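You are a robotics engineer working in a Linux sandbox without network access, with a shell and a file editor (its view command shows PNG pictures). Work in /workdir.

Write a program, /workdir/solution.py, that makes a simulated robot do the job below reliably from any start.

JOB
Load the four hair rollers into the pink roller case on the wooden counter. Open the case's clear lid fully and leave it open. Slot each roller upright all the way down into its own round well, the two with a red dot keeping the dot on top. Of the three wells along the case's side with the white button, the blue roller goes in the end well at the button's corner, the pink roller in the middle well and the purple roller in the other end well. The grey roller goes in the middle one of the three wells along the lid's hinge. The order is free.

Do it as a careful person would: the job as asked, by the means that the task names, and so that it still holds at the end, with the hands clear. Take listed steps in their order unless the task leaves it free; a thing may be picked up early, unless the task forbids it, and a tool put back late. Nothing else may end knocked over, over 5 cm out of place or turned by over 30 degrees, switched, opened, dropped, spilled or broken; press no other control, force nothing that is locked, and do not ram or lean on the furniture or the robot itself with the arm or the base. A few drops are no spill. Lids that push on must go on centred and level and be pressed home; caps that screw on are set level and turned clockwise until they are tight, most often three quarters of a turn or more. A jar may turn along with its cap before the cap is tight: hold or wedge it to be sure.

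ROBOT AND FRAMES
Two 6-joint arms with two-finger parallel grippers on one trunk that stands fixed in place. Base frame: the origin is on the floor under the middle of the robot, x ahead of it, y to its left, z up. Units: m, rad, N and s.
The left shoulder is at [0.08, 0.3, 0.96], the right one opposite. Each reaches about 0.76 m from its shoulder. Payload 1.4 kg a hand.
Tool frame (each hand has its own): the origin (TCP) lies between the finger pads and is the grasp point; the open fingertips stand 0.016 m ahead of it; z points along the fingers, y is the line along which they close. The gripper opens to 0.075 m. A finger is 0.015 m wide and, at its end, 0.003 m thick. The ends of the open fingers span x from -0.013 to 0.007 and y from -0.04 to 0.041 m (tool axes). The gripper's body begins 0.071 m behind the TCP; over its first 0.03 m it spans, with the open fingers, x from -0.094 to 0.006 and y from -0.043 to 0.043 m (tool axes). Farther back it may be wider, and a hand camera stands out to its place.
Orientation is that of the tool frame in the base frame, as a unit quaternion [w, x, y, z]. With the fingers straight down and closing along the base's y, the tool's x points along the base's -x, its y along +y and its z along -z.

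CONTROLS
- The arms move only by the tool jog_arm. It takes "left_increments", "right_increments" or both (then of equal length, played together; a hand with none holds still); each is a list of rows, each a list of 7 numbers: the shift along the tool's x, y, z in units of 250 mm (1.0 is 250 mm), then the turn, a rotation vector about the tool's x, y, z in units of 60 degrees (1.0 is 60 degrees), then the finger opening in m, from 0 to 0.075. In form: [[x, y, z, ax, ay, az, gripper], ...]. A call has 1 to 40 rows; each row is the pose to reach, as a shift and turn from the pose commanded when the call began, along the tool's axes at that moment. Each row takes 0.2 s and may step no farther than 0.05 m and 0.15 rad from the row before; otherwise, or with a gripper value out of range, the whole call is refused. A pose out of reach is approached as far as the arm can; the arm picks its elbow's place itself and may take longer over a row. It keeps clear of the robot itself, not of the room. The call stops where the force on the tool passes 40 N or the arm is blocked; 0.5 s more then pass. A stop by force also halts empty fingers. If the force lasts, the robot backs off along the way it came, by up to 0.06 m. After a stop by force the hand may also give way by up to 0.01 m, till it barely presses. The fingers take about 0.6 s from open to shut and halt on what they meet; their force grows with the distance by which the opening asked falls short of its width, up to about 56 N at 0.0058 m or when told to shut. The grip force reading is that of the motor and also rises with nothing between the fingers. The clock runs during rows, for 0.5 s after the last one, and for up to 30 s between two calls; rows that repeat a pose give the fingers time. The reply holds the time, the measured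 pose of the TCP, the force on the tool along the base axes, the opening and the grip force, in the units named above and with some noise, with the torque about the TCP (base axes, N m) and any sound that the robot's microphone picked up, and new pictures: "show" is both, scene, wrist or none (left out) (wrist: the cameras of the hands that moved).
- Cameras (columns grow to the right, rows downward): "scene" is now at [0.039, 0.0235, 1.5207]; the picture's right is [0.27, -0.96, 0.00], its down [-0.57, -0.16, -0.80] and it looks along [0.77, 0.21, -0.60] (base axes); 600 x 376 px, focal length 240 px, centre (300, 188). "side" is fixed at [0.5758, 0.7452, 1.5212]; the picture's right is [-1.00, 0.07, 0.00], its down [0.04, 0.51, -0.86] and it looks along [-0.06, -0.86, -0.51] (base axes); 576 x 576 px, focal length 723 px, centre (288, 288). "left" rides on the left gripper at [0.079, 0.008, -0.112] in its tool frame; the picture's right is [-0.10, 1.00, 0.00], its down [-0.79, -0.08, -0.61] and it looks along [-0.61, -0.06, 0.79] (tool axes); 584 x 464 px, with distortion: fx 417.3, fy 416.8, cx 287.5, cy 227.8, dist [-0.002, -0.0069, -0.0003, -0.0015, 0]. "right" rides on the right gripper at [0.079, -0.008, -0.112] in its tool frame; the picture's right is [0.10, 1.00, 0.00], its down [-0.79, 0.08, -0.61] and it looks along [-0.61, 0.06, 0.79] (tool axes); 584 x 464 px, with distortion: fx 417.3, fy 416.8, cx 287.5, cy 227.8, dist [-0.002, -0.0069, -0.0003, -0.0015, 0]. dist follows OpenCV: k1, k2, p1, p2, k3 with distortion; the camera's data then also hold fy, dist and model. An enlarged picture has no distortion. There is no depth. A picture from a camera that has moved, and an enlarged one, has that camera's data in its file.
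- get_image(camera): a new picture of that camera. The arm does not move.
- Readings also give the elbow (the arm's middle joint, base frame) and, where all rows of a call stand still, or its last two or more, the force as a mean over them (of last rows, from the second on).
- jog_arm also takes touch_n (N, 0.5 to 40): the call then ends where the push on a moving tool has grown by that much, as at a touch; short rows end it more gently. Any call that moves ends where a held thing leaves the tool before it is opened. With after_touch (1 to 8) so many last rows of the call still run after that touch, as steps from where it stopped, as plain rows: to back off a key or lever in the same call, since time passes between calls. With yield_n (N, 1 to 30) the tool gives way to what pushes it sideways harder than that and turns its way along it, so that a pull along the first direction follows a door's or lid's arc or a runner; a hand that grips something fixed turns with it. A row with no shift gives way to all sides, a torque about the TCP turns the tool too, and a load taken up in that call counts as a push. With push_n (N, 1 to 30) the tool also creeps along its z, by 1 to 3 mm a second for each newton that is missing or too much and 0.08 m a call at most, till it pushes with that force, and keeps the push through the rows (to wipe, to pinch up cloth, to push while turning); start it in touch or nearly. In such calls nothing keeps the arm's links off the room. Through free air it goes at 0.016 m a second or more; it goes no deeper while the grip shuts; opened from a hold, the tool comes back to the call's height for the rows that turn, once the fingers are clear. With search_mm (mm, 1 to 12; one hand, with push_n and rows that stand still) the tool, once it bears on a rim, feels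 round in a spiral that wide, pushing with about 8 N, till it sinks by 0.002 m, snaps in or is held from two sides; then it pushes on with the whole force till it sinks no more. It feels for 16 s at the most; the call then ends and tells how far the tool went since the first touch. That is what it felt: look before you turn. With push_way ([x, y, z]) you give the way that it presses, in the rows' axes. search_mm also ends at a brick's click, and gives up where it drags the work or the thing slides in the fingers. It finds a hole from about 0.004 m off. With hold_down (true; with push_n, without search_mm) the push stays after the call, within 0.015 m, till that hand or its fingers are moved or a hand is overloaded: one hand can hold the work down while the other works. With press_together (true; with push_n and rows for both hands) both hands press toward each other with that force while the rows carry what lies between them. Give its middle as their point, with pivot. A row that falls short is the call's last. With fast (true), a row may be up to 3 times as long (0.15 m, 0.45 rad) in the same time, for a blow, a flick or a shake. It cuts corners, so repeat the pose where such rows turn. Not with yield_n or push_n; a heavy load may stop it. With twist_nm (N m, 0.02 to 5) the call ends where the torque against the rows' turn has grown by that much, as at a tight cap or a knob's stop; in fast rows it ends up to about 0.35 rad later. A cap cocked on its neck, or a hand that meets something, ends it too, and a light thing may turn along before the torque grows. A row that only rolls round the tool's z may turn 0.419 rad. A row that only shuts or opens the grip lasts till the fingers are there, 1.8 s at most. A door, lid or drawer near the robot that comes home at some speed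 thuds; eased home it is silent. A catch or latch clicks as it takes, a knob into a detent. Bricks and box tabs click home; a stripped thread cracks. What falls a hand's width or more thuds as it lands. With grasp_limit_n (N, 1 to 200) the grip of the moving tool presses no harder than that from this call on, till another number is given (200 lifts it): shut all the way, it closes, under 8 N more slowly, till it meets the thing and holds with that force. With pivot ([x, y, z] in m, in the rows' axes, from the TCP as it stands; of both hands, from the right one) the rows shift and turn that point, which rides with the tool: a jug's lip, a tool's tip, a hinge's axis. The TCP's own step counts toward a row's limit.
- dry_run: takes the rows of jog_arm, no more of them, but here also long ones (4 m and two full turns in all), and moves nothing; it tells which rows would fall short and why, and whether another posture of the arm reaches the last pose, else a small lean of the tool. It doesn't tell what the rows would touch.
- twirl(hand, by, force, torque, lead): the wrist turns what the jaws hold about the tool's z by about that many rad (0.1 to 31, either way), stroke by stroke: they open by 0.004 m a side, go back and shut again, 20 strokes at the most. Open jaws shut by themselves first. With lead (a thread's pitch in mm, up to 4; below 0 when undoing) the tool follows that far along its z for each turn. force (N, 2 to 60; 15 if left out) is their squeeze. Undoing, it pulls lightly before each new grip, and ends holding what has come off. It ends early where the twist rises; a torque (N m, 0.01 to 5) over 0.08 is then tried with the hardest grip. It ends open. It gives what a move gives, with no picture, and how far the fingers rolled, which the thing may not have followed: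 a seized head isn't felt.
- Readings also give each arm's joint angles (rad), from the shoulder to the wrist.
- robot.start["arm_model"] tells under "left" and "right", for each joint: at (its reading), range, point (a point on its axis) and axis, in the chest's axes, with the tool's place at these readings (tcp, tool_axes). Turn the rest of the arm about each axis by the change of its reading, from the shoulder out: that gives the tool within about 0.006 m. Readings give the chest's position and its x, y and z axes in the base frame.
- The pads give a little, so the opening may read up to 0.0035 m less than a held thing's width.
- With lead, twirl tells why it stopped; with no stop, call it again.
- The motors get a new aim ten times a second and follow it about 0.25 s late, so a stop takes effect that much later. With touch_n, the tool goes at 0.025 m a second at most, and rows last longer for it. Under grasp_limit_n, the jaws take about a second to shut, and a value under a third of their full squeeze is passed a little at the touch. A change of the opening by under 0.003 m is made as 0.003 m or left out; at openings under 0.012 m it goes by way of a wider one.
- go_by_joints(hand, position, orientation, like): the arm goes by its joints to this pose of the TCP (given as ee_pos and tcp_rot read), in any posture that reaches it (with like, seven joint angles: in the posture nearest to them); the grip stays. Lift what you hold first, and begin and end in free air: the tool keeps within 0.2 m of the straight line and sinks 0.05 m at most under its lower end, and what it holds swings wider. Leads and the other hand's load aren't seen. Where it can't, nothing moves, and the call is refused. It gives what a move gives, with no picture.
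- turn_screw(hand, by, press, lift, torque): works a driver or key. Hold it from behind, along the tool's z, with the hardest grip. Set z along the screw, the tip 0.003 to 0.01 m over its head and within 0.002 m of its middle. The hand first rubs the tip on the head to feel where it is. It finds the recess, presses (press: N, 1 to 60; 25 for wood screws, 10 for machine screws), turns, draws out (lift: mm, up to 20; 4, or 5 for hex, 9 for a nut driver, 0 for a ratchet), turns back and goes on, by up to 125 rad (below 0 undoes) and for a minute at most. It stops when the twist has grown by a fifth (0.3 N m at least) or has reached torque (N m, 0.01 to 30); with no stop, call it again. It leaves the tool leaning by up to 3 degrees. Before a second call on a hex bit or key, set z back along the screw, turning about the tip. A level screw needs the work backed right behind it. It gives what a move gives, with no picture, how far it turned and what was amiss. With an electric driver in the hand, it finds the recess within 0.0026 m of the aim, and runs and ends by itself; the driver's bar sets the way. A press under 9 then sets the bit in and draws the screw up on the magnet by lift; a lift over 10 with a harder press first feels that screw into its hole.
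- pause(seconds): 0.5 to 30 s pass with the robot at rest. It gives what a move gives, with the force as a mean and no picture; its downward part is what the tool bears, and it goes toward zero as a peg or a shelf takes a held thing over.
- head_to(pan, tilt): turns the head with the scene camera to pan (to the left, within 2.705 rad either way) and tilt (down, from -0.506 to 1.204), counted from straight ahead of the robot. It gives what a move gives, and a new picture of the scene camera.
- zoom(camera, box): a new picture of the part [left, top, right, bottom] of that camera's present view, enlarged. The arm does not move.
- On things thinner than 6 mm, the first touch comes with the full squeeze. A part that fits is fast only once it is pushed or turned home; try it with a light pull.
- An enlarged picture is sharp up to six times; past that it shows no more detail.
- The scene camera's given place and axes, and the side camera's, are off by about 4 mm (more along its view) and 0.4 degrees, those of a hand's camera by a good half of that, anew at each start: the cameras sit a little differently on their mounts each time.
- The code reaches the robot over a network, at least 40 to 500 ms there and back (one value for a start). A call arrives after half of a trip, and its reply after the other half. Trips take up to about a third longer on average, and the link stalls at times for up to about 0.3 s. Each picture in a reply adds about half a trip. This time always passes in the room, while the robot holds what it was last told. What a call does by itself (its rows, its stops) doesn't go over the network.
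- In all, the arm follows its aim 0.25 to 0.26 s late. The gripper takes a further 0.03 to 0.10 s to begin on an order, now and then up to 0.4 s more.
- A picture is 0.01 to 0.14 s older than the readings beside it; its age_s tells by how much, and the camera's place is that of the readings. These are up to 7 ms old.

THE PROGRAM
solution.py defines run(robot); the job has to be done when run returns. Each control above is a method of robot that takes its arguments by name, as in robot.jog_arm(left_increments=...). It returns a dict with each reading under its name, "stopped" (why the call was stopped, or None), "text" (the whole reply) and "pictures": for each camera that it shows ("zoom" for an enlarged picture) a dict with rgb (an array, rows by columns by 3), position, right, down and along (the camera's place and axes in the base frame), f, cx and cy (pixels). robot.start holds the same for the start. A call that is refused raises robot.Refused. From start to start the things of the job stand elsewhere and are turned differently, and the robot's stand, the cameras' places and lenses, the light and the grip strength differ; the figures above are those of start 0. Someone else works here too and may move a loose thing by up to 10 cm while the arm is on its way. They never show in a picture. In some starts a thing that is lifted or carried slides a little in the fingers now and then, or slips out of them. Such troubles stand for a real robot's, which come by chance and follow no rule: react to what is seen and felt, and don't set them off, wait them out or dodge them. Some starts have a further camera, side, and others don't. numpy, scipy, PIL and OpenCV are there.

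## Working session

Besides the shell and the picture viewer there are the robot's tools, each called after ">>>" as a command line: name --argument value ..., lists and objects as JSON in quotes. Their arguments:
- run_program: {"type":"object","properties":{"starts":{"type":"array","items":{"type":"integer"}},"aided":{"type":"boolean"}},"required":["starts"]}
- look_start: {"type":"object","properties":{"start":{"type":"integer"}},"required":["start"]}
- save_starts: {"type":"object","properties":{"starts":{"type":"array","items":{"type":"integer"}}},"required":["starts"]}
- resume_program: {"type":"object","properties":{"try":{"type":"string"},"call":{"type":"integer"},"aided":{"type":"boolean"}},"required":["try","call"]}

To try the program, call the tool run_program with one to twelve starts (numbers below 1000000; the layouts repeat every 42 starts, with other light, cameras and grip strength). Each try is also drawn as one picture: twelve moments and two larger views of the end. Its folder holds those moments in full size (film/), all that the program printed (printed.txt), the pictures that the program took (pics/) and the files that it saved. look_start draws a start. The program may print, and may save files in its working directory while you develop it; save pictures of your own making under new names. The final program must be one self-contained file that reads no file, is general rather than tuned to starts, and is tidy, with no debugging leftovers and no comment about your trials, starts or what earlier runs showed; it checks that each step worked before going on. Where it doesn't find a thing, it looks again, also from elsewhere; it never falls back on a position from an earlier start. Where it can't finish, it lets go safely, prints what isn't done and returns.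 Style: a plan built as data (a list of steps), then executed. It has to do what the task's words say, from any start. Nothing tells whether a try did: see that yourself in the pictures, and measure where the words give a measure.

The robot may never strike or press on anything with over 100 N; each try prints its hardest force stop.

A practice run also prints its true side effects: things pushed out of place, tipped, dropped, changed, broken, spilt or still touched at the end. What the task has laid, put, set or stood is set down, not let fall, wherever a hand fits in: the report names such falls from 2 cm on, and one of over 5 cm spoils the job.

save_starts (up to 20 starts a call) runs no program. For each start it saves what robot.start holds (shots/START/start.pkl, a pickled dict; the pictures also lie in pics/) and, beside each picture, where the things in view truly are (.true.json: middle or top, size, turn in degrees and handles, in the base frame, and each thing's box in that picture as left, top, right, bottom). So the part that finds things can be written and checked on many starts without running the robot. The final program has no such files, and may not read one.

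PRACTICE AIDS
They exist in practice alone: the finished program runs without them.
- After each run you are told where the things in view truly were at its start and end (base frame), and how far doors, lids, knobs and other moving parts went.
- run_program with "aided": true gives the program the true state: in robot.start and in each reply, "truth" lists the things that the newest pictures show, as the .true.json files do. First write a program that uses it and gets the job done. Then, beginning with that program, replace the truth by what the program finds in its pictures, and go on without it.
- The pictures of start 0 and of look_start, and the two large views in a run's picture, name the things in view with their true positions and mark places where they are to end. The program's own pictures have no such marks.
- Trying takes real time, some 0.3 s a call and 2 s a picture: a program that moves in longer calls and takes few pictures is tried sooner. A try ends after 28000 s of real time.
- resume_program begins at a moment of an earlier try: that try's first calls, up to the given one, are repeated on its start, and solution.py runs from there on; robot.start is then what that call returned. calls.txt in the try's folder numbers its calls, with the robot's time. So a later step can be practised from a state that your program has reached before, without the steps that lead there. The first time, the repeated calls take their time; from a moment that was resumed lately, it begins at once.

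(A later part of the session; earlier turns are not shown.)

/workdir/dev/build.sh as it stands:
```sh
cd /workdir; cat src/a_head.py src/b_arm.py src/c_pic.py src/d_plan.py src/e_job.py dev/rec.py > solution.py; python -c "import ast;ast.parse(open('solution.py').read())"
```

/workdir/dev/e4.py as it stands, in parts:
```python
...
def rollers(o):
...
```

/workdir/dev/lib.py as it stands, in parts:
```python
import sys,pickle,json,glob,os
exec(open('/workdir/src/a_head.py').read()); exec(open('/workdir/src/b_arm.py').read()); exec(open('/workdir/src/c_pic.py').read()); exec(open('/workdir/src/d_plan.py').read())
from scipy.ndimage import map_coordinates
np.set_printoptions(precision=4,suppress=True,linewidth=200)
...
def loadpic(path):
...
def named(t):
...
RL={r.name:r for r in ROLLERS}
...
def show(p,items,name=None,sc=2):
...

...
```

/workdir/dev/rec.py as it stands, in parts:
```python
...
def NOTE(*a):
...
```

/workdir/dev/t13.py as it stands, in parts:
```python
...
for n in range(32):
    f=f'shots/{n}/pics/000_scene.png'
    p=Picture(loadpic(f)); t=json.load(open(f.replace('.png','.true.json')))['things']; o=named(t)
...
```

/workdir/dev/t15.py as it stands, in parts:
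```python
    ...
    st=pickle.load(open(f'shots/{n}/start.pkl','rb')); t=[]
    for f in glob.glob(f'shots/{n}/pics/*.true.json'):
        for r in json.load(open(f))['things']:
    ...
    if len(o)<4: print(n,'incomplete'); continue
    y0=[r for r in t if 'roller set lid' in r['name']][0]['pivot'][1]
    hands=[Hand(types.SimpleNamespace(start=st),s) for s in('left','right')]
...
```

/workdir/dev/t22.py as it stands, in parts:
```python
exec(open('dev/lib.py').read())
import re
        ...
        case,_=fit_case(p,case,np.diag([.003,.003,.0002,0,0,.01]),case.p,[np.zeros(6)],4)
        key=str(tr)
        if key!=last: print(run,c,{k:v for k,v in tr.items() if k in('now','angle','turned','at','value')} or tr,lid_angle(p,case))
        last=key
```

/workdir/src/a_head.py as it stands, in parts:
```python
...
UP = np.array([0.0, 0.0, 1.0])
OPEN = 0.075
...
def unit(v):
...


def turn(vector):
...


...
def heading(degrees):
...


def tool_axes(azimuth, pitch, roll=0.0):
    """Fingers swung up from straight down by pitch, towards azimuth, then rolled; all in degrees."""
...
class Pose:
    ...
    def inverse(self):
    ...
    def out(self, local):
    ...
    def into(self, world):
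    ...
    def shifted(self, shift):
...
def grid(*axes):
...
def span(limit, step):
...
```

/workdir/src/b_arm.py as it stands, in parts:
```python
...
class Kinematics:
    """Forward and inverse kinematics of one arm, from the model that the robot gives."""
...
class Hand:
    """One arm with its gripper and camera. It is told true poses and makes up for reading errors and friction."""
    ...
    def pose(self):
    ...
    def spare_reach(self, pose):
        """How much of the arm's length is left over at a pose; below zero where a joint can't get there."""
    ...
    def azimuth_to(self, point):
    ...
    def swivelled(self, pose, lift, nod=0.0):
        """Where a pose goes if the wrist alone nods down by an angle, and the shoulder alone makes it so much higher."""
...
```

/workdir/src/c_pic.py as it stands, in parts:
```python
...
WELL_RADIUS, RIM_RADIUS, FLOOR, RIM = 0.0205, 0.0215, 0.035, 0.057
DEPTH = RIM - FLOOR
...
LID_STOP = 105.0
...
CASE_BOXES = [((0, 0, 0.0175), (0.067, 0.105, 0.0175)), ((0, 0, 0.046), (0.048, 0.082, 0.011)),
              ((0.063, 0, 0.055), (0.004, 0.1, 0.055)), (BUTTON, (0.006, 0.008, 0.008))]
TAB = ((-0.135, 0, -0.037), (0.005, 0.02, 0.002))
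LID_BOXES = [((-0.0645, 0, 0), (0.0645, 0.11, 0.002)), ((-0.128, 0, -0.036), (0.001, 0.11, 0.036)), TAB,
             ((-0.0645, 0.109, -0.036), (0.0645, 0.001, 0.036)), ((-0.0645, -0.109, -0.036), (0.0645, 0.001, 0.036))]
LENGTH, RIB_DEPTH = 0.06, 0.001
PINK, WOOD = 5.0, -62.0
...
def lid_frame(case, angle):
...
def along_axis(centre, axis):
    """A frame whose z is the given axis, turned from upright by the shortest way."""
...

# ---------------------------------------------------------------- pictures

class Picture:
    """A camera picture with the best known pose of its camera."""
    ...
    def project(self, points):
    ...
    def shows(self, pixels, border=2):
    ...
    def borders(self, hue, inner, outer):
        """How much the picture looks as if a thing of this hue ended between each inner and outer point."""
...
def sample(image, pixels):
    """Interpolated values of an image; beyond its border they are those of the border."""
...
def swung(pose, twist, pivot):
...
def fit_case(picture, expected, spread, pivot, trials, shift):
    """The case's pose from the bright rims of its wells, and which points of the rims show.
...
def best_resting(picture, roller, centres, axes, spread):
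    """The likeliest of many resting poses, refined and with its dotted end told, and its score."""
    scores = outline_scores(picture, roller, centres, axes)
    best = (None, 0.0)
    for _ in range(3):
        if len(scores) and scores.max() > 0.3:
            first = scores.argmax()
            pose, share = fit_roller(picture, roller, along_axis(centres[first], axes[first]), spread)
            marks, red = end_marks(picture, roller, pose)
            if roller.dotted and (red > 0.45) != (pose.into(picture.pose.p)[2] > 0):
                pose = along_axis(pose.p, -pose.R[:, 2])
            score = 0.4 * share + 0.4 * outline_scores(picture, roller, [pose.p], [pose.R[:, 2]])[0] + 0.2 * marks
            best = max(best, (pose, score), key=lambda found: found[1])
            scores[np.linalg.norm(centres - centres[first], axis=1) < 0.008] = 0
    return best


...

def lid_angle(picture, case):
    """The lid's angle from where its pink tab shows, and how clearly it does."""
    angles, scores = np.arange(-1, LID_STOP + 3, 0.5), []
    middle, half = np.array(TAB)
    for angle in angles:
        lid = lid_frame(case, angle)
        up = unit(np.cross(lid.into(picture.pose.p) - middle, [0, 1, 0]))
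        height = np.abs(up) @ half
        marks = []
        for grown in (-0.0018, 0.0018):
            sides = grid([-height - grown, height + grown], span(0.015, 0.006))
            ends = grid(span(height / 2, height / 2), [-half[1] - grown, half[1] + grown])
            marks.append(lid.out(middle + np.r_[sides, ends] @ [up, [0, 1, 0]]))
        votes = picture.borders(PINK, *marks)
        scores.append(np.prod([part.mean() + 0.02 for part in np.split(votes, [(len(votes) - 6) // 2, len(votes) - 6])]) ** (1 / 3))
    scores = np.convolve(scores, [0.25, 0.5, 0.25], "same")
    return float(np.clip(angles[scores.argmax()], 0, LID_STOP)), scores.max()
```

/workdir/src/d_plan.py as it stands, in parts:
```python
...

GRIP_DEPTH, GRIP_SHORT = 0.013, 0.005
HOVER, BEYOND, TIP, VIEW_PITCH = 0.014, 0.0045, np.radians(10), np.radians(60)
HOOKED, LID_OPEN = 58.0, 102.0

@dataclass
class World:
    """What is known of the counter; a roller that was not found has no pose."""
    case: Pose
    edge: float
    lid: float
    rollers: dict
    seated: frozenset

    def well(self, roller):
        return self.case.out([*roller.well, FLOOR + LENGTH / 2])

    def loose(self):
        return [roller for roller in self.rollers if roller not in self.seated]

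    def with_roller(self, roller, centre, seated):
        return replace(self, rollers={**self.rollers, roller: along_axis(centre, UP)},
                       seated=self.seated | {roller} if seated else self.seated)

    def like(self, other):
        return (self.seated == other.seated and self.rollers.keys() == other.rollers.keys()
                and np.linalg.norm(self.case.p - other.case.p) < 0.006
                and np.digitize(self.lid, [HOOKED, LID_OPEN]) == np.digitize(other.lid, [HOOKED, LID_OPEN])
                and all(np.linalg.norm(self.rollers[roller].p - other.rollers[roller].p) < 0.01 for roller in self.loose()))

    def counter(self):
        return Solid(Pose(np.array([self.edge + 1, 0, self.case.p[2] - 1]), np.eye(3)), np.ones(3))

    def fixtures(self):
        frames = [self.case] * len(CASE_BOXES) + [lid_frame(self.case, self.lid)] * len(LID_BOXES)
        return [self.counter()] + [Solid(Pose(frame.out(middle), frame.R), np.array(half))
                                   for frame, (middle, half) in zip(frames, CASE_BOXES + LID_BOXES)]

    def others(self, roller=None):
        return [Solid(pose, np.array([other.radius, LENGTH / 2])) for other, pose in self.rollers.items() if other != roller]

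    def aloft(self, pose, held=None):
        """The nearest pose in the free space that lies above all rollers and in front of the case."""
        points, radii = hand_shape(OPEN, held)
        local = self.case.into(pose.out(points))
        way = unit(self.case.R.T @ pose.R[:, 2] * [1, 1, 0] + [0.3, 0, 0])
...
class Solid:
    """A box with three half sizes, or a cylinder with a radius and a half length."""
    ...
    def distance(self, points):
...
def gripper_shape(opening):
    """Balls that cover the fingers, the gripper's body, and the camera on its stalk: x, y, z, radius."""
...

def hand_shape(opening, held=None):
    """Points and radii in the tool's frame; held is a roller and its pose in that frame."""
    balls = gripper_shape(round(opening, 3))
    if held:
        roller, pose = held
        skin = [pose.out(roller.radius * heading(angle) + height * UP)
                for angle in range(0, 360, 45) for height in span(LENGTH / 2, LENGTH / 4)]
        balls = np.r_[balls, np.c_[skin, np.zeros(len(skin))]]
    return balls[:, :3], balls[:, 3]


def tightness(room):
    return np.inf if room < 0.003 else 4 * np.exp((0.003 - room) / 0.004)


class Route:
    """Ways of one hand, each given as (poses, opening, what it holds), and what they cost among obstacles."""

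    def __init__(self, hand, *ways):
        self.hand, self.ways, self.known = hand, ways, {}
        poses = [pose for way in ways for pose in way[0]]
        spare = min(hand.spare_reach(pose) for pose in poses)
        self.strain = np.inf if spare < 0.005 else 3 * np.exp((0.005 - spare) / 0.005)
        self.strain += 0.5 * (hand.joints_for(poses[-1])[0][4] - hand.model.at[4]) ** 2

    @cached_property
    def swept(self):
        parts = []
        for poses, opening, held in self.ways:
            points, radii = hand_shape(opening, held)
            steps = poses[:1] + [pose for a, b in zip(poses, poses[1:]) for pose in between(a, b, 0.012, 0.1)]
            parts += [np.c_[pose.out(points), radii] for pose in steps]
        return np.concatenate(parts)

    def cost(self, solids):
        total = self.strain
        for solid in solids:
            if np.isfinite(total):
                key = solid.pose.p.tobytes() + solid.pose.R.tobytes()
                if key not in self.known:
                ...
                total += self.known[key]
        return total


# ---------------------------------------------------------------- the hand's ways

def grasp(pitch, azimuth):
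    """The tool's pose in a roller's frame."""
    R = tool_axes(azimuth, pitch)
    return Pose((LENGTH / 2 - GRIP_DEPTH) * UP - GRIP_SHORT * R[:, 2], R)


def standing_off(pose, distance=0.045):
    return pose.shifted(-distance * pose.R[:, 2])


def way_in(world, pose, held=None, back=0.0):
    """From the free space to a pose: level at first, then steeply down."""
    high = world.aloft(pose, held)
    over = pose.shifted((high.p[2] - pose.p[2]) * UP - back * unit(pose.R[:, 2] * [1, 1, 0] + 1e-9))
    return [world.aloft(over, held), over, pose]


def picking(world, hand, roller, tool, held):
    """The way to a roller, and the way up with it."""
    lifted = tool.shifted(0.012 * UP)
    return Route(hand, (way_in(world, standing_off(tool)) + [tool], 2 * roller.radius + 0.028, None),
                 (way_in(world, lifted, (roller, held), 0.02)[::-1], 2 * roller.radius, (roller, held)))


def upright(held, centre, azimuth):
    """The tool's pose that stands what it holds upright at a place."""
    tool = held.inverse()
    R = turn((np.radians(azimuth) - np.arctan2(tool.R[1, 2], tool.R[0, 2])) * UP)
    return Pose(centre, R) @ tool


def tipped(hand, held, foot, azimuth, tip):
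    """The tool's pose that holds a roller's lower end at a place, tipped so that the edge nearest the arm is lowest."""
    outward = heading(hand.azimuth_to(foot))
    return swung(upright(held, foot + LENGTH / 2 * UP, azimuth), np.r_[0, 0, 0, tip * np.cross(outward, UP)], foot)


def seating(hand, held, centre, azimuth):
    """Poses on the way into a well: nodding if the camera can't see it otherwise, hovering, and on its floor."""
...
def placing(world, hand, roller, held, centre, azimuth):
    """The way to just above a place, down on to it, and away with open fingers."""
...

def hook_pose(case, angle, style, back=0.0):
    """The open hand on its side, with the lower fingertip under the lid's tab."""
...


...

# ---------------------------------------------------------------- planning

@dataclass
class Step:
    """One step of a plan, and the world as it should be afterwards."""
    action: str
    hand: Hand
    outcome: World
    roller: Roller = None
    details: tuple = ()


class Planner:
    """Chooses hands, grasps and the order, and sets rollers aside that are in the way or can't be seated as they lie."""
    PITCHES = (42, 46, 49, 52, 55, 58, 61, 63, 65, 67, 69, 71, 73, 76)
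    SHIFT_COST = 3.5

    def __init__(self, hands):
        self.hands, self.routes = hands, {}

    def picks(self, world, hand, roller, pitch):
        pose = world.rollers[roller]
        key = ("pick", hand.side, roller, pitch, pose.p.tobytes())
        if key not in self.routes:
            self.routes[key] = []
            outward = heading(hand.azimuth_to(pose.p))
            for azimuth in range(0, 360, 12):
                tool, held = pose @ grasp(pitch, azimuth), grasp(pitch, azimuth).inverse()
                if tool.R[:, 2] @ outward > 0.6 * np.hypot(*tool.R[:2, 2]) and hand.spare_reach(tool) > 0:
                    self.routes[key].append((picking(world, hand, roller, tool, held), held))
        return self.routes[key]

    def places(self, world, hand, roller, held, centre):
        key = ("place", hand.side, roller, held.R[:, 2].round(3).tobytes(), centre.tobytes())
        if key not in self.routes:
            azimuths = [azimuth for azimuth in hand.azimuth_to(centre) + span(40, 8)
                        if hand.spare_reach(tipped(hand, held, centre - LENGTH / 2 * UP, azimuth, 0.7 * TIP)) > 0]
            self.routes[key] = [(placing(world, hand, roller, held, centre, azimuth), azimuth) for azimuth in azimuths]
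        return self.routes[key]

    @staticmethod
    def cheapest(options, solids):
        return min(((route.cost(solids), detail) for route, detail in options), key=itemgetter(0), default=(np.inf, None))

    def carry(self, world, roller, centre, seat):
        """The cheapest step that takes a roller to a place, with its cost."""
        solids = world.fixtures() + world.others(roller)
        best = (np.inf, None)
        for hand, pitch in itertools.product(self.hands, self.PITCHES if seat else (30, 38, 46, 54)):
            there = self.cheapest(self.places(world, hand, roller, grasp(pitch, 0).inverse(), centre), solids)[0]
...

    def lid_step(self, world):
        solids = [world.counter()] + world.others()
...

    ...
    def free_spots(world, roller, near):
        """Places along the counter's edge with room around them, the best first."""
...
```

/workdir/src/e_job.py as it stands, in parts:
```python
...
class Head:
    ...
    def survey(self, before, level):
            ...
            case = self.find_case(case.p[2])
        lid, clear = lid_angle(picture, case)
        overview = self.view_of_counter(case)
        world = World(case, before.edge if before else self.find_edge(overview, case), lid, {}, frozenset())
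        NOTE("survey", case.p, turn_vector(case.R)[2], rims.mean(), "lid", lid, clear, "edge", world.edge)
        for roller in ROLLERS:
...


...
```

View /workdir/view/m.png

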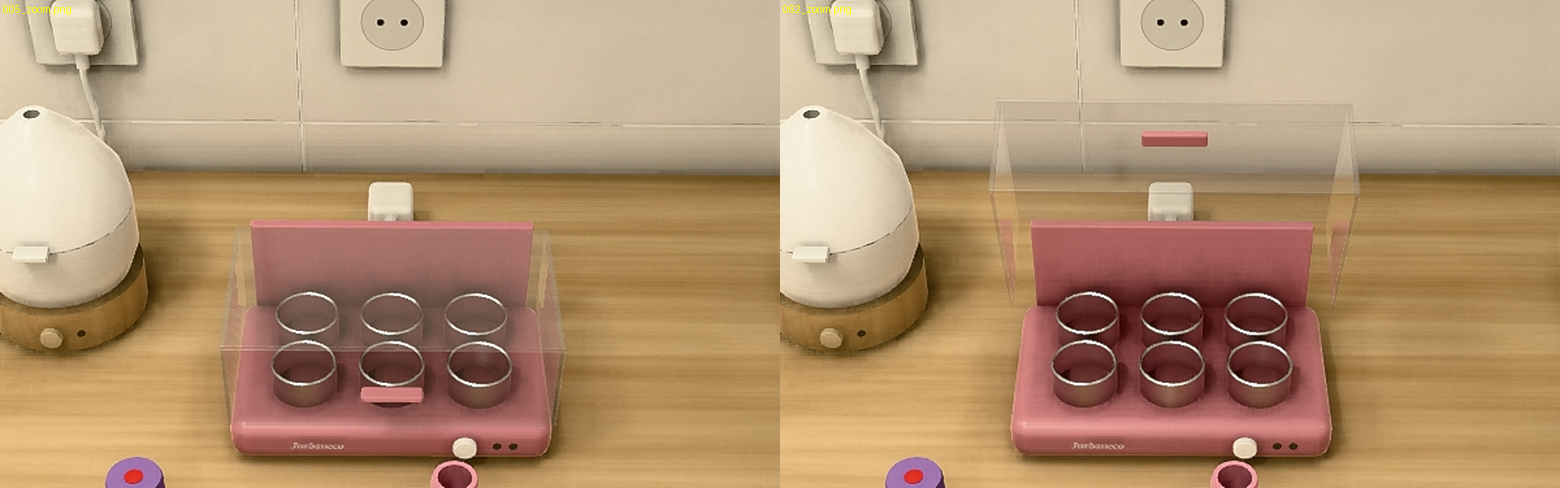

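```bash
cd /workdir && cat > dev/t23.py <<'E'
exec(open('dev/lib.py').read())
def chroma(p,P):
    l=sample(p.log,p.project(np.atleast_2d(P))); return np.median(np.c_[l[:,0]-l[:,1],l[:,2]-l[:,1]],0)
p=Picture(loadpic('runs/015_start3/pics/062_zoom.png')); case=Pose(np.array([.715,.001,.851]),np.eye(3))
c=chroma(p,lid_frame(case,73).out(TAB[0])); print('tab',c,np.degrees(np.arctan2(c[1]+.05,c[0])))
rows=[]
for n in range(32):
    f=f'shots/{n}/pics/000_scene.png'
    p=Picture(loadpic(f)); t=json.load(open(f.replace('.png','.true.json')))['things']; o=named(t)
    y0=[r for r in t if 'roller set lid' in r['name']][0]['pivot'][1]
    ch=np.stack([p.log[...,0]-p.log[...,1],p.log[...,2]-p.log[...,1]],-1).reshape(-1,2); br=p.log[...,1].ravel()
    white=np.median(ch[(br>np.percentile(br,50))&(p.smooth.max(-1).ravel()<250)],0)
    wood=chroma(p,grid(np.arange(.49,.7,.01),np.arange(-.3,.3,.01),[.85]))
    r=[white,wood,chroma(p,grid([.643],y0+np.arange(-.02,.08,.01),[.872]))]
    for k in('grey','pink','blue','purple'):
        r.append(chroma(p,np.array(o[k]['centre'])+grid([-.016],span(.006,.003),span(.01,.005))) if k in o else np.full(2,np.nan))
    rows.append(np.array(r))
rows=np.array(rows); names='white wood case grey pink blue purple'.split()
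for i,k in enumerate(names):
    f=lambda a:'%6.2f %6.2f ±%.3f %.3f'%(*np.nanmedian(a,0),*np.nanstd(a,0))
    print(k.ljust(7),f(rows[:,i]),' -white',f(rows[:,i]-rows[:,0]),' -wood',f(rows[:,i]-rows[:,1]))
print(rows[:,0].T.round(2)); print(rows[3].T)
E
python dev/t23.py
```

```text
tab [ 0.5527 -0.0722] -2.3045425
white     0.03  -0.06 ±0.033 0.034  -white   0.00   0.00 ±0.000 0.000  -wood  -0.16   0.28 ±0.009 0.024
wood      0.19  -0.34 ±0.035 0.051  -white   0.16  -0.28 ±0.009 0.024  -wood   0.00   0.00 ±0.000 0.000
case      0.49  -0.02 ±0.074 0.105  -white   0.47   0.06 ±0.066 0.100  -wood   0.32   0.34 ±0.062 0.097
grey      0.01  -0.07 ±0.043 0.068  -white  -0.01  -0.01 ±0.026 0.049  -wood  -0.16   0.28 ±0.024 0.040
pink      0.50   0.04 ±0.061 0.087  -white   0.46   0.11 ±0.046 0.072  -wood   0.30   0.38 ±0.042 0.069
blue     -0.71   0.33 ±0.210 0.139  -white  -0.74   0.41 ±0.215 0.136  -wood  -0.89   0.68 ±0.215 0.134
purple    0.53   0.65 ±0.090 0.082  -white   0.51   0.72 ±0.082 0.073  -wood   0.36   1.02 ±0.076 0.088
[[ 0.02  0.06  0.04  0.06  0.04  0.04 -0.01  0.09 -0.01 -0.01 -0.03  0.01  0.04  0.05  0.04  0.03  0.01  0.01  0.05 -0.04  0.02 -0.02 -0.05  0.06  0.02  0.03  0.06  0.    0.06  0.06  0.03 -0.  ]
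 [-0.09 -0.08 -0.06 -0.12 -0.06 -0.06 -0.03 -0.12 -0.04 -0.05 -0.03 -0.04 -0.09 -0.11 -0.04 -0.08 -0.05 -0.04 -0.09 -0.02 -0.02 -0.06 -0.01 -0.08 -0.06 -0.09 -0.14 -0.   -0.1  -0.07 -0.1  -0.05]]
[[ 0.058   0.2205  0.4833  0.1542  0.427   0.1516  0.6856]
 [-0.1173 -0.4276 -0.342  -0.3428 -0.3945 -0.3226  0.6107]]
```

```bash
cd /workdir && cat > dev/t14.py <<'E'
exec(open('dev/lib.py').read())
case=Pose(np.array([.715,.001,.851]),turn([0,0,-.007])); ims=[]
for f,a in(('005_zoom',0),('062_zoom',73),('081_zoom',82.5)):
    p=Picture(loadpic(f'runs/015_start3/pics/{f}.png')); c0,_=fit_case(p,case,np.diag([.003,.003,.0002,0,0,.01]),case.p,[np.zeros(6)],4); lid=lid_frame(c0,a)
    P=lid.out(np.array(TAB[0])+grid([-1,1],[-1,1],[-1,1])*TAB[1]); im=show(p,[(P,(0,255,0))],sc=5); u,v=(p.project(P).mean(0)*5).astype(int)
    ims.append(im[v-120:v+120,u-250:u+250])
cv2.imwrite('view/m1.png',np.hstack(ims))
E
python dev/t14.py
```

```text
(no output)
```

View /workdir/view/m1.png

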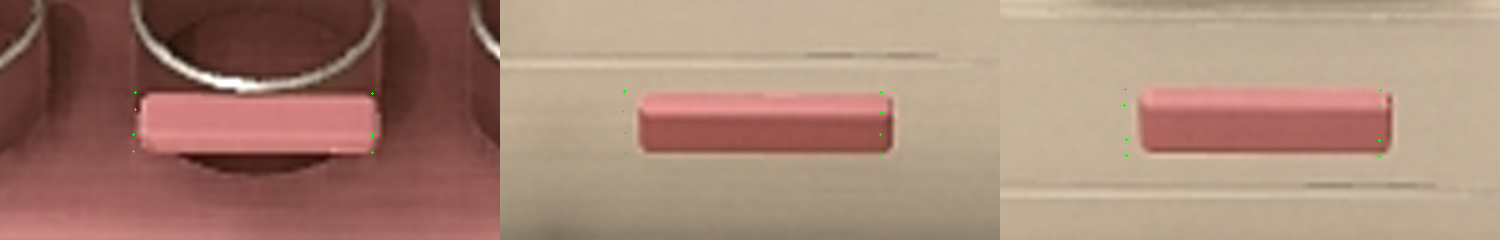

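```bash
cd /workdir && python - <<'E'
s=open('src/c_pic.py').read()
a=s.index('def lid_angle')
s=s[:a]+'''def lid_angle(picture, case):
    """The lid's angle from where its pink tab shows."""
    angles, scores = np.arange(-1, LID_STOP + 3, 0.5), []
    middle, half = np.array(TAB)
    middles = middle + grid([0], span(0.006, 0.001), [0])[:, None]
    for angle in angles:
        lid = lid_frame(case, angle)
        up = unit(np.cross(lid.into(picture.pose.p) - middle, [0, 1, 0]))
        height = np.abs(up) @ half
        marks = []
        for grown in (-0.0018, 0.0018):
            sides = grid([-height - grown, height + grown], span(0.015, 0.006))
            ends = grid(span(height / 2, height / 2), [-half[1] - grown, half[1] + grown])
            marks.append(lid.out(middles + np.r_[sides, ends] @ [up, [0, 1, 0]]))
        votes = picture.borders(PINK, *marks)
        scores.append(np.prod([part.mean(1) + 0.02 for part in np.split(votes, 3, axis=1)], 0).max())
    scores = np.convolve(scores, [0.25, 0.5, 0.25], "same")
    NOTE("lid scores", scores.max() ** (1 / 3), scores[np.abs(angles - angles[scores.argmax()]) > 8].max() ** (1 / 3))
    return float(np.clip(angles[scores.argmax()], 0, LID_STOP))
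'''
open('src/c_pic.py','w').write(s)
s=open('src/e_job.py').read()
s=s.replace("lid, clear = lid_angle","lid = lid_angle").replace('"lid", lid, clear,','"lid", lid,')
open('src/e_job.py','w').write(s)
s=open('dev/lib.py').read()
s=s.replace("from scipy.ndimage","NOTES=[]\ndef NOTE(*a): NOTES.append(a)\nfrom scipy.ndimage")
open('dev/lib.py','w').write(s)
s=open('dev/t22.py').read()
s=s.replace("{k:v for k,v in tr.items() if k in('now','angle','turned','at','value')} or tr,lid_angle(p,case))","tr['now'],lid_angle(p,case),'%.2f %.2f'%NOTES[-1][1:])").replace("key=str(tr)","key=round(tr['now'])")
open('dev/t22.py','w').write(s)
E
python dev/t22.py runs/015_start3 runs/013_start0 runs/013_start1 runs/014_start2; cat dev/t15.py; python - <<'E'
exec(open('/workdir/dev/lib.py').read())
s=pickle.load(open('/workdir/shots/0/start.pkl','rb')); K=Kinematics(s,'left'); print(K.links,K.wrist,K.limits.T,K.shoulder,K.foot,K.at)
E
```

```text
exec(open('dev/lib.py').read())
import time,types
rng=np.random.default_rng(int(sys.argv[3]) if len(sys.argv)>3 else 0)
for n in range(int(sys.argv[1]),int(sys.argv[2])):
    st=pickle.load(open(f'shots/{n}/start.pkl','rb')); t=[]
    for f in glob.glob(f'shots/{n}/pics/*.true.json'):
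        for r in json.load(open(f))['things']:
            if not any(r['name']==u['name'] and r.get('centre')==u.get('centre') for u in t): t.append(r)
    o=named(t)
    if len(o)<4: print(n,'incomplete'); continue
    y0=[r for r in t if 'roller set lid' in r['name']][0]['pivot'][1]
    hands=[Hand(types.SimpleNamespace(start=st),s) for s in('left','right')]
    for h in hands: h.errors=rng.normal(size=17)*ERROR_SIZE*0.6
    w=World(Pose(np.array([.71,y0,.85]),np.eye(3)),.47,0.,{RL[k]:along_axis(r['centre'],UP) for k,r in o.items()},frozenset())
    t0=time.time(); c,steps=Planner(hands).plan(w)
    d=lambda s: s.action[:5]+':'+s.hand.side[0]+(':'+s.roller.name[:2]+'%d'%np.degrees(np.arctan2(-s.details[0].R[0,2],-s.details[0].R[2,2])).round() if s.roller else str(s.details[0][1:]).replace(' ','') if s.action[0]=='h' else '')
    print(n,y0,'%.1f'%c,' '.join(map(d,steps)),'%.0fs'%(time.time()-t0),flush=True)
[0.2639 0.2522 0.074 ] [-0.044   0.     -0.1663] [[-2.5831 -1.5359  0.0349 -1.5359  0.0349 -2.0595]
 [ 3.0194  2.0595  3.0543  1.5359  3.1067  2.0595]] 0.020000249998437525 [0.06   0.2999 0.9601] [-0.0042  0.466   1.6249  1.0409  1.5624 -0.0045]Traceback (most recent call last):
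  File "/workdir/dev/t22.py", line 10, in <module>
    if key!=last: print(run,c,tr['now'],lid_angle(p,case),'%.2f %.2f'%NOTES[-1][1:])
                                        ~~~~~~~~~^^^^^^^^
  File "<string>", line 340, in lid_angle
    raise ValueError(
        'array split does not result in an equal division') from None
ValueError: array split does not result in an equal division
```

```bash
cd /workdir && sed -i 's/height + grown\], span(0.015, 0.006))/height + grown], np.linspace(-0.015, 0.015, 6))/' src/c_pic.py && python dev/t22.py runs/015_start3 runs/013_start0 runs/013_start1 runs/014_start2
```

```text
runs/015_start3 6 -0.0 0.0 0.75 0.47
runs/015_start3 50 73.0 73.0 0.76 0.58
runs/015_start3 65 82.5 82.5 0.79 0.58
runs/015_start3 108 82.7 82.5 0.80 0.58
runs/013_start0 6 -0.0 0.5 0.76 0.52
runs/013_start0 50 71.6 71.5 0.75 0.59
runs/013_start0 60 104.9 105.0 0.76 0.58
runs/013_start1 6 -0.0 0.5 0.74 0.47
runs/013_start1 70 72.3 73.0 0.78 0.56
runs/013_start1 80 105.0 105.0 0.84 0.57
runs/014_start2 6 -0.0 0.5 0.75 0.46
runs/014_start2 50 72.9 73.0 0.82 0.59
runs/014_start2 60 105.0 105.0 0.79 0.58
```

```bash
cd /workdir && python - <<'E'
s=open('src/c_pic.py').read()
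s=s.replace('''# ---------------------------------------------------------------- pictures
''','''def stands(pose):
    return pose.R[2, 2] > 0.98


def flipped(pose):
    return along_axis(pose.p, -pose.R[:, 2])


# ---------------------------------------------------------------- pictures
''')
s=s.replace("pose = along_axis(pose.p, -pose.R[:, 2])\n            score","pose = flipped(pose)\n            score")
open('src/c_pic.py','w').write(s)
s=open('src/d_plan.py').read()
s=s.replace("GRIP_DEPTH, GRIP_SHORT = 0.013, 0.005","GRIP_DEPTH = 0.013")
s=s.replace('''def grasp(pitch, azimuth):
    """The tool's pose in a roller's frame."""
    R = tool_axes(azimuth, pitch)
    return Pose((LENGTH / 2 - GRIP_DEPTH) * UP - GRIP_SHORT * R[:, 2], R)
''','''def grasp(pose, pitch, azimuth=0.0):
    """A roller's pose in the tool's frame; one that has fallen over is taken nearer to the fingertips."""
    R = tool_axes(azimuth, pitch)
    return Pose((LENGTH / 2 - GRIP_DEPTH) * UP - (0.005 if stands(pose) else 0.009) * R[:, 2], R).inverse()
''')
a=s.index("    def picks(self"); b=s.index("    @staticmethod\n    def cheapest")
s=s[:a]+'''    def picks(self, world, hand, roller, pitch):
        found = world.rollers[roller]
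        key = ("pick", hand.side, roller, pitch, found.p.tobytes())
        if key not in self.routes:
            self.routes[key] = []
            outward = heading(hand.azimuth_to(found.p))
            for pose in [found] if roller.dotted or stands(found) else [found, flipped(found)]:
                down = np.degrees(np.arctan2(-pose.R[2, 1], -pose.R[2, 0]))
                for azimuth in down + np.arange(0, 360, 12):
                    held = grasp(pose, pitch, azimuth)
                    tool = pose @ held.inverse()
                    if (tool.R[:, 2] @ outward > 0.6 * np.hypot(*tool.R[:2, 2]) or not stands(pose)) and hand.spare_reach(tool) > 0:
                        self.routes[key].append((picking(world, hand, roller, tool, held), (pose, held)))
        return self.routes[key]

    def places(self, world, hand, roller, held, centre):
        key = ("place", hand.side, roller, held.R[:, 2].round(3).tobytes(), held.p.round(4).tobytes(), centre.tobytes())
        if key not in self.routes:
            azimuths = hand.azimuth_to(centre) + (span(40, 8) if held.R[0, 2] < 0 else span(120, 12))
            self.routes[key] = [(placing(world, hand, roller, held, centre, azimuth), azimuth) for azimuth in azimuths
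                                if hand.spare_reach(upright(held, centre, azimuth)) > -0.03]
        return self.routes[key]

'''+s[b:]
a=s.index("        best = (np.inf, None)\n        for hand, pitch"); b=s.index("    def lid_step")
s=s[:a]+'''        pose, best = world.rollers[roller], (np.inf, None)
        pitches = self.SEATING if seat else self.SHIFTING if stands(pose) else self.RIGHTING
        for hand, pitch in itertools.product(self.hands, pitches):
            there = self.cheapest(self.places(world, hand, roller, grasp(pose, pitch), centre), solids)[0]
            there += (abs(pitch) - 46) ** 2 / 600 + seat * max(pitch - 67, 0) ** 2 / 25
            if there < best[0]:
                here, grip = self.cheapest(self.picks(world, hand, roller, pitch), solids)
                if here + there < best[0]:
                    outcome = world.with_roller(roller, centre, seat)
                    best = (here + there, Step("seat" if seat else "set_aside", hand, outcome, roller, (*grip, centre)))
        return best

'''+s[b:]
s=s.replace('''    PITCHES = (42, 46, 49, 52, 55, 58, 61, 63, 65, 67, 69, 71, 73, 76)
''','''    # The angles between the fingers and a roller's axis that are tried; below zero the camera is at its upper end.
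    SEATING = (42, 46, 49, 52, 55, 58, 61, 63, 65, 67, 69, 71, 73, 76)
    SHIFTING = (30, 38, 46, 54)
    RIGHTING = (30, 45, 55, 65, 75, 85, 95, 105, 115, -35, -45, -55, -65, -75, -85)
''')
open('src/d_plan.py','w').write(s)
E
cat > dev/t24.py <<'E'
exec(open('dev/lib.py').read())
import time,types
st=pickle.load(open(f'shots/0/start.pkl','rb'))
hands=[Hand(types.SimpleNamespace(start=st),s) for s in('left','right')]
ro=RL[sys.argv[1]]
for x,y in [(.52,0),(.58,0),(.54,.15),(.6,.15),(.65,.16),(.6,.24)]:
    out=f'{x:.2f} {y:.2f}:'; t0=time.time()
    for a in range(0,360 if ro.dotted else 180,30):
        w=World(Pose(np.array([.71,-.01,.85]),np.eye(3)),.48,105.,{ro:along_axis([x,y,.85+ro.radius],heading(a))},frozenset())
        P=Planner(hands); c,s=min((P.carry(w,ro,sp,False) for sp in P.free_spots(w,ro,w.rollers[ro].p)[:3]),key=itemgetter(0))
        out+='   ---   ' if s is None else ' %s%4d %3.0f'%(s.hand.side[0],np.degrees(np.arctan2(-s.details[1].R[0,2],-s.details[1].R[2,2])).round(),c)
    print(out,'%.0fs'%(time.time()-t0),flush=True)
E
python dev/t24.py purple
```

```text
0.52 0.00:   ---      ---      ---    l  55   1 l -45   1 l -45   1 l -45   1 r -45   1 r -45   1 r  55   1   ---      ---    23s
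0.58 0.00:   ---      ---      ---      ---    l -45   1 l -45   1 l -45   1 r -45   1 r -45   1   ---      ---      ---    23s
0.54 0.15:   ---      ---    l  85   7 l  55   2 l -45   2 l -45   1 l -45   1 l -45   2 l  85   6   ---      ---      ---    22s
0.60 0.15:   ---      ---      ---      ---    l -45   2 l -45   1 l -45   1 l -45   2   ---      ---      ---      ---    22s
0.65 0.16:   ---      ---      ---      ---    l -35   2 l -45   1 l -45   1 l -45   4   ---      ---      ---      ---    22s
0.60 0.24:   ---      ---      ---      ---    l -45   2 l -45   1 l -45   1 l -45   1 l  55   3   ---      ---      ---    22s
```

```bash
cd /workdir && cp -r src /tmp/src_old && python - <<'E'
s=open('src/d_plan.py').read()
head=s[:s.index("@dataclass\nclass World")]
mid=s[s.index("@dataclass\nclass Solid"):s.index("def hand_shape")]
route=s[s.index("def tightness"):s.index("# ---------------------------------------------------------------- the hand's ways")]
lid=s[s.index("def hook_pose"):s.index("# ---------------------------------------------------------------- planning")]
route=route.replace("(poses, opening, what it holds)","(poses, opening, load)").replace("opening, held","opening, load")
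world='''@dataclass
class World:
    """What is known of the counter; a roller that was not found has no pose."""
    case: Pose
    edge: float
    lid: float
    rollers: dict
    seated: frozenset

    def well(self, roller):
        return self.case.out([*roller.well, FLOOR])

    def loose(self):
        return [roller for roller in self.rollers if roller not in self.seated]

    def with_roller(self, roller, foot, seated):
        return replace(self, rollers={**self.rollers, roller: along_axis(foot + LENGTH / 2 * UP, UP)},
                       seated=self.seated | {roller} if seated else self.seated)

    def like(self, other):
        return (self.seated == other.seated and self.rollers.keys() == other.rollers.keys()
                and np.linalg.norm(self.case.p - other.case.p) < 0.006
                and np.digitize(self.lid, [HOOKED, LID_OPEN]) == np.digitize(other.lid, [HOOKED, LID_OPEN])
                and all(np.linalg.norm(self.rollers[roller].p - other.rollers[roller].p) < 0.01 for roller in self.loose()))

    def counter(self):
        return Solid(Pose(np.array([self.edge + 1, 0, self.case.p[2] - 1]), np.eye(3)), np.ones(3))

    def fixtures(self):
        frames = [self.case] * len(CASE_BOXES) + [lid_frame(self.case, self.lid)] * len(LID_BOXES)
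        return [self.counter()] + [Solid(Pose(frame.out(middle), frame.R), np.array(half))
                                   for frame, (middle, half) in zip(frames, CASE_BOXES + LID_BOXES)]

    def others(self, roller=None):
        return [Solid(pose, np.array([other.radius, LENGTH / 2])) for other, pose in self.rollers.items() if other != roller]

    def free_spots(self, roller, near):
        """Places along the counter's edge with room around them, the best first."""
        spots = grid([self.edge + 0.05], self.case.p[1] + span(0.24, 0.04), [self.case.p[2]])
        room = np.min([solid.distance(spots) for solid in self.others(roller)] + [np.full(len(spots), 0.1)], 0)
        worth = room + 0.3 * np.minimum(np.abs(spots[:, 1] - self.case.p[1]), 0.16) - 0.2 * np.abs(spots[:, 1] - near[1])
        return [spots[i] for i in np.argsort(-worth) if room[i] > 0.05]

    def aloft(self, pose, load=None):
        """The nearest pose in the free space that lies above all rollers and in front of the case."""
        points, radii = hand_shape(OPEN, load)
        local = self.case.into(pose.out(points))
        way = unit(self.case.R.T @ pose.R[:, 2] * [1, 1, 0] + [0.3, 0, 0])
        back = way / max(way[0], 0.3) * max((local[:, 0] + radii).max() + 0.085, 0)
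        return pose.shifted(max(0.08 - (local[:, 2] - radii).min(), 0) * UP - self.case.R @ back)


@dataclass
class Load:
    """A roller and its pose in the tool's frame. If it isn't to be stood up, up is the tool's direction that stays on top."""
    roller: Roller
    pose: Pose
    up: np.ndarray = None

    def put(self, spot, azimuth):
        """The tool's pose that rests the roller on a spot, with the fingers pointing towards an azimuth."""
        R = along_axis(spot, self.pose.R[:, 2] if self.up is None else self.up).R.T
        R = turn((np.radians(azimuth) - np.arctan2(R[1, 2], R[0, 2])) * UP) @ R
        axis = R @ self.pose.R[:, 2]
        height = LENGTH / 2 * abs(axis[2]) + self.roller.radius * np.hypot(*axis[:2])
        return Pose(spot + height * UP - R @ self.pose.p, R)

    def opening(self, room=0.0):
        return 2 * (self.roller.radius + room)


'''
shape='''def hand_shape(opening, load=None):
    """Points and radii in the tool's frame."""
    balls = gripper_shape(round(opening, 3))
    if load:
        skin = load.pose.out([load.roller.radius * heading(angle) + height * UP
                              for angle in range(0, 360, 45) for height in span(LENGTH / 2, LENGTH / 4)])
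        balls = np.r_[balls, np.c_[skin, np.zeros(len(skin))]]
    return balls[:, :3], balls[:, 3]


'''
ways='''# ---------------------------------------------------------------- the hand's ways

def grasp(roller, pose, pitch, azimuth=0.0):
    """A roller taken near its upper end; one that has fallen over is taken nearer to the fingertips."""
    R = tool_axes(azimuth, pitch)
    return Load(roller, Pose((LENGTH / 2 - GRIP_DEPTH) * UP - (0.005 if stands(pose) else 0.01) * R[:, 2], R).inverse())


def finger_room(pose):
    return 0.014 if stands(pose) else 0.008


def standing_off(pose, distance=0.045):
    return pose.shifted(-distance * pose.R[:, 2])


def way_in(world, pose, load=None, back=0.0):
    """From the free space to a pose: level at first, then steeply down."""
    high = world.aloft(pose, load)
    over = pose.shifted((high.p[2] - pose.p[2]) * UP - back * unit(pose.R[:, 2] * [1, 1, 0] + 1e-9))
    return [world.aloft(over, load), over, pose]


def picking(world, hand, pose, load):
    """The way to a roller, and the way up with it."""
    tool = pose @ load.pose.inverse()
    return Route(hand, (way_in(world, standing_off(tool)) + [tool], load.opening(finger_room(pose)), None),
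                 (way_in(world, tool.shifted(0.012 * UP), load, 0.02)[::-1], load.opening(), load))


def seating(hand, load, well, azimuth):
    """Poses on the way into a well: nodding if the camera can't see it otherwise, hovering, and on its floor.

    The roller is tipped so that its edge nearest the arm is lowest, and it meets the rim a little beyond the middle.
    """
    outward = heading(hand.azimuth_to(well))
    entry, floor = (swung(load.put(foot, azimuth), np.r_[0, 0, 0, tip * np.cross(outward, UP)], foot)
                    for foot, tip in [(well + DEPTH * UP + BEYOND * outward, TIP), (well + 0.001 * outward, 0.7 * TIP)])
    nod = 1.5 * max(np.arccos(-entry.R[2, 2]) - VIEW_PITCH, 0)
    return hand.swivelled(entry, HOVER + 0.004, nod), hand.swivelled(entry, HOVER), floor


def placing(world, hand, load, spot, azimuth):
    """The way to just above a spot on the counter or in a well, down on to it, and away with open fingers."""
    if spot[2] - world.case.p[2] > FLOOR / 2:
        nodding, hover, tool = seating(hand, load, spot, azimuth)
        way = way_in(world, nodding, load) + [hover]
    else:
        tool = load.put(spot, azimuth)
        way = way_in(world, tool.shifted(HOVER * UP), load, 0.03)
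    return Route(hand, (way, load.opening(), load), ([way[-1], tool], load.opening(), None),
                 ([tool] + way_in(world, standing_off(tool, 0.035))[::-1], load.opening(RELEASE), None))


'''
plan='''# ---------------------------------------------------------------- planning

@dataclass
class Step:
    """One step of a plan: what a hand does, and the world as it should be afterwards."""
    action: str
    hand: Hand
    details: tuple
    outcome: World


def cheapest(options):
    return min(options, key=itemgetter(0), default=(np.inf, None))


class Planner:
    """Chooses hands, grasps and the order, and sets rollers aside that are in the way or can't be seated as they are."""
    # The angles between the fingers and a roller's axis that are tried; below zero the camera is at its upper end.
    SEATING = (42, 46, 49, 52, 55, 58, 61, 63, 65, 67, 69, 71, 73, 76)
    SHIFTING = (30, 38, 46, 54)
    RIGHTING = (30, 45, 55, 65, 75, 85, 95, 105, -35, -45, -55, -65, -75, -85)
    TURNING = (35, 45, 55, 65, 115, 125, 135, -45, -55, -65, -115, -125, -135, -145)
    SHIFT_COST, UNDONE_COST = 3.5, 100.0

    def __init__(self, hands):
        self.hands, self.routes = hands, {}

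    def pick(self, world, hand, roller, pitch):
        """The cost of taking a roller, with its pose and how it then lies in the fingers."""
        found = world.rollers[roller]
        key = ("pick", hand.side, roller, pitch, found.p.tobytes())
        if key not in self.routes:
            self.routes[key] = []
            outward = heading(hand.azimuth_to(found.p))
            for pose in [found] if roller.dotted or stands(found) else [found, flipped(found)]:
                for azimuth in np.degrees(np.arctan2(pose.R[2, 1], pose.R[2, 0])) + np.arange(0, 360, 12):
                    load = grasp(roller, pose, pitch, azimuth)
                    tool = pose @ load.pose.inverse()
                    ahead = tool.R[:, 2] @ outward > 0.6 * np.hypot(*tool.R[:2, 2])
                    if (ahead or not stands(pose)) and hand.spare_reach(tool) > 0:
                        self.routes[key].append((picking(world, hand, pose, load), (pose, load)))
        solids = world.fixtures() + world.others(roller)
        return cheapest((route.cost(solids), grip) for route, grip in self.routes[key])

    def place(self, world, hand, load, spot):
        """The cost of putting a load on a spot, with the fingers' azimuth. If it is laid down, its top should face the arm."""
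        key = ("place", hand.side, load.roller, np.r_[load.pose.p, load.pose.R[:, 2]].round(3).tobytes(), str(load.up), spot.tobytes())
        if key not in self.routes:
            self.routes[key] = []
            ahead = hand.azimuth_to(spot)
            for azimuth in ahead + (span(40, 8) if load.pose.R[0, 2] < 0 and load.up is None else span(144, 12)):
                tool = load.put(spot, azimuth)
                if hand.spare_reach(tool) > -0.03:
                    away = tool.R @ load.pose.R[:, 2] @ heading(ahead)
                    self.routes[key].append((placing(world, hand, load, spot, azimuth), 10 * away, azimuth))
        solids = world.fixtures() + world.others(load.roller)
        return cheapest((route.cost(solids) + away, azimuth) for route, away, azimuth in self.routes[key])

    def carry(self, world, roller, spot, seat=False):
        """The cheapest step that stands a roller on a spot, with its cost."""
        pose, best = world.rollers[roller], (np.inf, None)
        pitches = self.SEATING if seat else self.SHIFTING if stands(pose) else self.RIGHTING
        for hand, pitch in itertools.product(self.hands, pitches):
            there = self.place(world, hand, grasp(roller, pose, pitch), spot)[0]
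            there += (abs(pitch) - 46) ** 2 / 600 + seat * max(pitch - 67, 0) ** 2 / 25
            if there < best[0]:
                here, grip = self.pick(world, hand, roller, pitch)
                if here + there < best[0]:
                    best = (here + there, Step("seat" if seat else "set_aside", hand, (*grip, spot),
                                               world.with_roller(roller, spot, seat)))
        return best

    def turn_round(self, world, roller, spot):
        """The cheapest step that lays a fallen roller down where and how it can be stood up, with its cost."""
        options = []
        for hand, pitch in itertools.product(self.hands, self.TURNING):
            here, grip = self.pick(world, hand, roller, pitch)
            if np.isfinite(here):
                pose, load = grip
                load = replace(load, up=load.pose.R @ unit(pose.R[2] * [1, 1, 0]))
                options.append((here + self.place(world, hand, load, spot)[0], Step("set_aside", hand, (pose, load, spot), world)))
        return cheapest(options)

    def lid_step(self, world):
        if world.lid < HOOKED:
            styles = [(hand, (-12 * hand.outward, pitch, roll)) for hand in self.hands for pitch, roll in grid((58, 52), (90, -90))]
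            action, way, angle = "hook_lid", hooking, 73.0
        else:
            styles = [(hand, (-12 * hand.outward, 0.05 * hand.outward)) for hand in self.hands]
            action, way, angle = "push_lid", pushing, LID_STOP
        solids, outcome = [world.counter()] + world.others(), replace(world, lid=angle)
        return cheapest((way(world, hand, style).cost(solids), Step(action, hand, (style,), outcome)) for hand, style in styles)

    def loading(self, world, known):
        """The cheapest steps that open the lid and seat as many rollers as can be, with their cost."""
        key = (world.lid, world.seated)
        if key not in known:
            if world.lid < LID_OPEN:
                firsts = [self.lid_step(world)]
            else:
                firsts = [self.carry(world, roller, world.well(roller), True)
                          for roller in world.loose() if stands(world.rollers[roller])]
            options = [(self.UNDONE_COST * (len(world.loose()) + (world.lid < LID_OPEN)), [])]
            for cost, step in firsts:
                if np.isfinite(cost):
                    more, steps = self.loading(step.outcome, known)
                    options.append((cost + more, [step] + steps))
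            known[key] = cheapest(options)
        return known[key]

    def arranging(self, world, shifts):
        """The same, with up to so many rollers set aside beforehand."""
        best = self.loading(world, {})
        if best[0] > 3 * self.SHIFT_COST and shifts:
            firsts = [self.carry(world, roller, spot) for roller in world.loose()
                      for spot in world.free_spots(roller, world.rollers[roller].p)[:3]]
            for depth, (cost, step) in itertools.product(range(shifts), sorted(firsts, key=itemgetter(0))):
                if cost + self.SHIFT_COST < best[0] and (depth == 0 or best[0] > self.UNDONE_COST):
                    more, steps = self.arranging(step.outcome, depth)
                    best = cheapest([best, (cost + self.SHIFT_COST + more, [step] + steps)])
        return best

    def plan(self, world):
        """The list of steps that is left to do. A roller that has fallen over is seen to before anything else."""
        fallen = [roller for roller in world.loose() if not stands(world.rollers[roller])]
        for rescue in (self.carry, self.turn_round):
            cost, step = cheapest(rescue(world, roller, spot) for roller in fallen
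                                  for spot in world.free_spots(roller, world.case.p)[:4])
            if np.isfinite(cost):
                return [step]
        return self.arranging(world, 2)[1]
'''
head=head.replace("GRIP_DEPTH = 0.013","GRIP_DEPTH, RELEASE = 0.013, 0.007")
open('src/d_plan.py','w').write(head+world+mid+shape+route+ways+lid+plan)
E
cat > dev/t24.py <<'E'
exec(open('dev/lib.py').read())
import time,types
st=pickle.load(open(f'shots/0/start.pkl','rb'))
hands=[Hand(types.SimpleNamespace(start=st),s) for s in('left','right')]
ro=RL[sys.argv[1]]
Planner.arranging=lambda s,w,n:(0,[None])
for x,y in [(.53,0),(.58,0),(.54,.15),(.6,.15),(.65,.16),(.6,.24)]:
    out=f'{x:.2f} {y:.2f}:'; t0=time.time()
    for a in range(0,360 if ro.dotted else 180,30):
        w=World(Pose(np.array([.71,-.01,.85]),np.eye(3)),.48,105.,{ro:along_axis([x,y,.85+ro.radius],heading(a))},frozenset())
        P=Planner(hands); s=P.plan(w)[0]
        if s is None: out+='    ---    '; continue
        pose,load,spot=s.details; g=np.degrees(np.arctan2(-load.pose.R[0,2],-load.pose.R[2,2])).round()
        ax=load.put(spot,P.place(w,s.hand,load,spot)[1]).R@load.pose.R[:,2]
        out+=' %s%4d %4s'%(s.hand.side[0],g,'up' if load.up is None else '>%d'%(np.degrees(np.arctan2(ax[1],ax[0]))%360))
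    print(out,'%.0fs'%(time.time()-t0),flush=True)
E
python dev/t24.py purple > /tmp/a.txt & python dev/t24.py pink; wait; cat /tmp/a.txt
```

```text
0.53 0.00: l -45   up r -35   up r -45   up l  55   up l -45   up l -35   up 16s
0.58 0.00: l -45   up r -35   up r -45   up    ---     l -45   up l -35   up 16s
0.54 0.15: l -45   up r -35   up r -35   up l  55   up l -45   up l -45   up 16s
0.60 0.15: l -45   up l -45   up r -35   up    ---     l -45   up l -45   up 17s
0.65 0.16: l -45   up l -45   up    ---        ---     l -35   up l -45   up 17s
0.60 0.24: l -45   up l -45   up l  55   up    ---     l -45   up l -45   up 17s
0.53 0.00: r 135  >87 r 135  >87 r 135  >87 l  55   up l -45   up l -45   up l -45   up r -45   up r -45   up r  55   up l 135 >270 l 135 >270 34s
0.58 0.00: r 135  >87 r 135  >87 r 135  >87 l -35   up l -45   up l -45   up l -45   up r -45   up r -45   up r -35   up l 135 >270 l 135 >270 34s
0.54 0.15: l 135 >270 l 135 >270 l  85   up l  45   up l -45   up l -45   up l -45   up r -35   up r -35   up r -35   up l 135 >270 l 135 >270 33s
0.60 0.15: l 135 >270 l 135 >270 l-125  >70 l  65   up l -45   up l -45   up l -45   up l -45   up r -35   up l-125 >253 l 135 >270 l 135 >270 33s
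0.65 0.16: l 135 >270 l 135  >66    ---        ---     l -35   up l -45   up l -45   up l -35   up    ---        ---     l 135 >258 l 135 >270 32s
0.60 0.24: l 135 >270 l 115  >78 l 115  >78    ---     l -45   up l -45   up l -45   up l -45   up l  55   up    ---     l 115 >246 l 115 >246 33s
```

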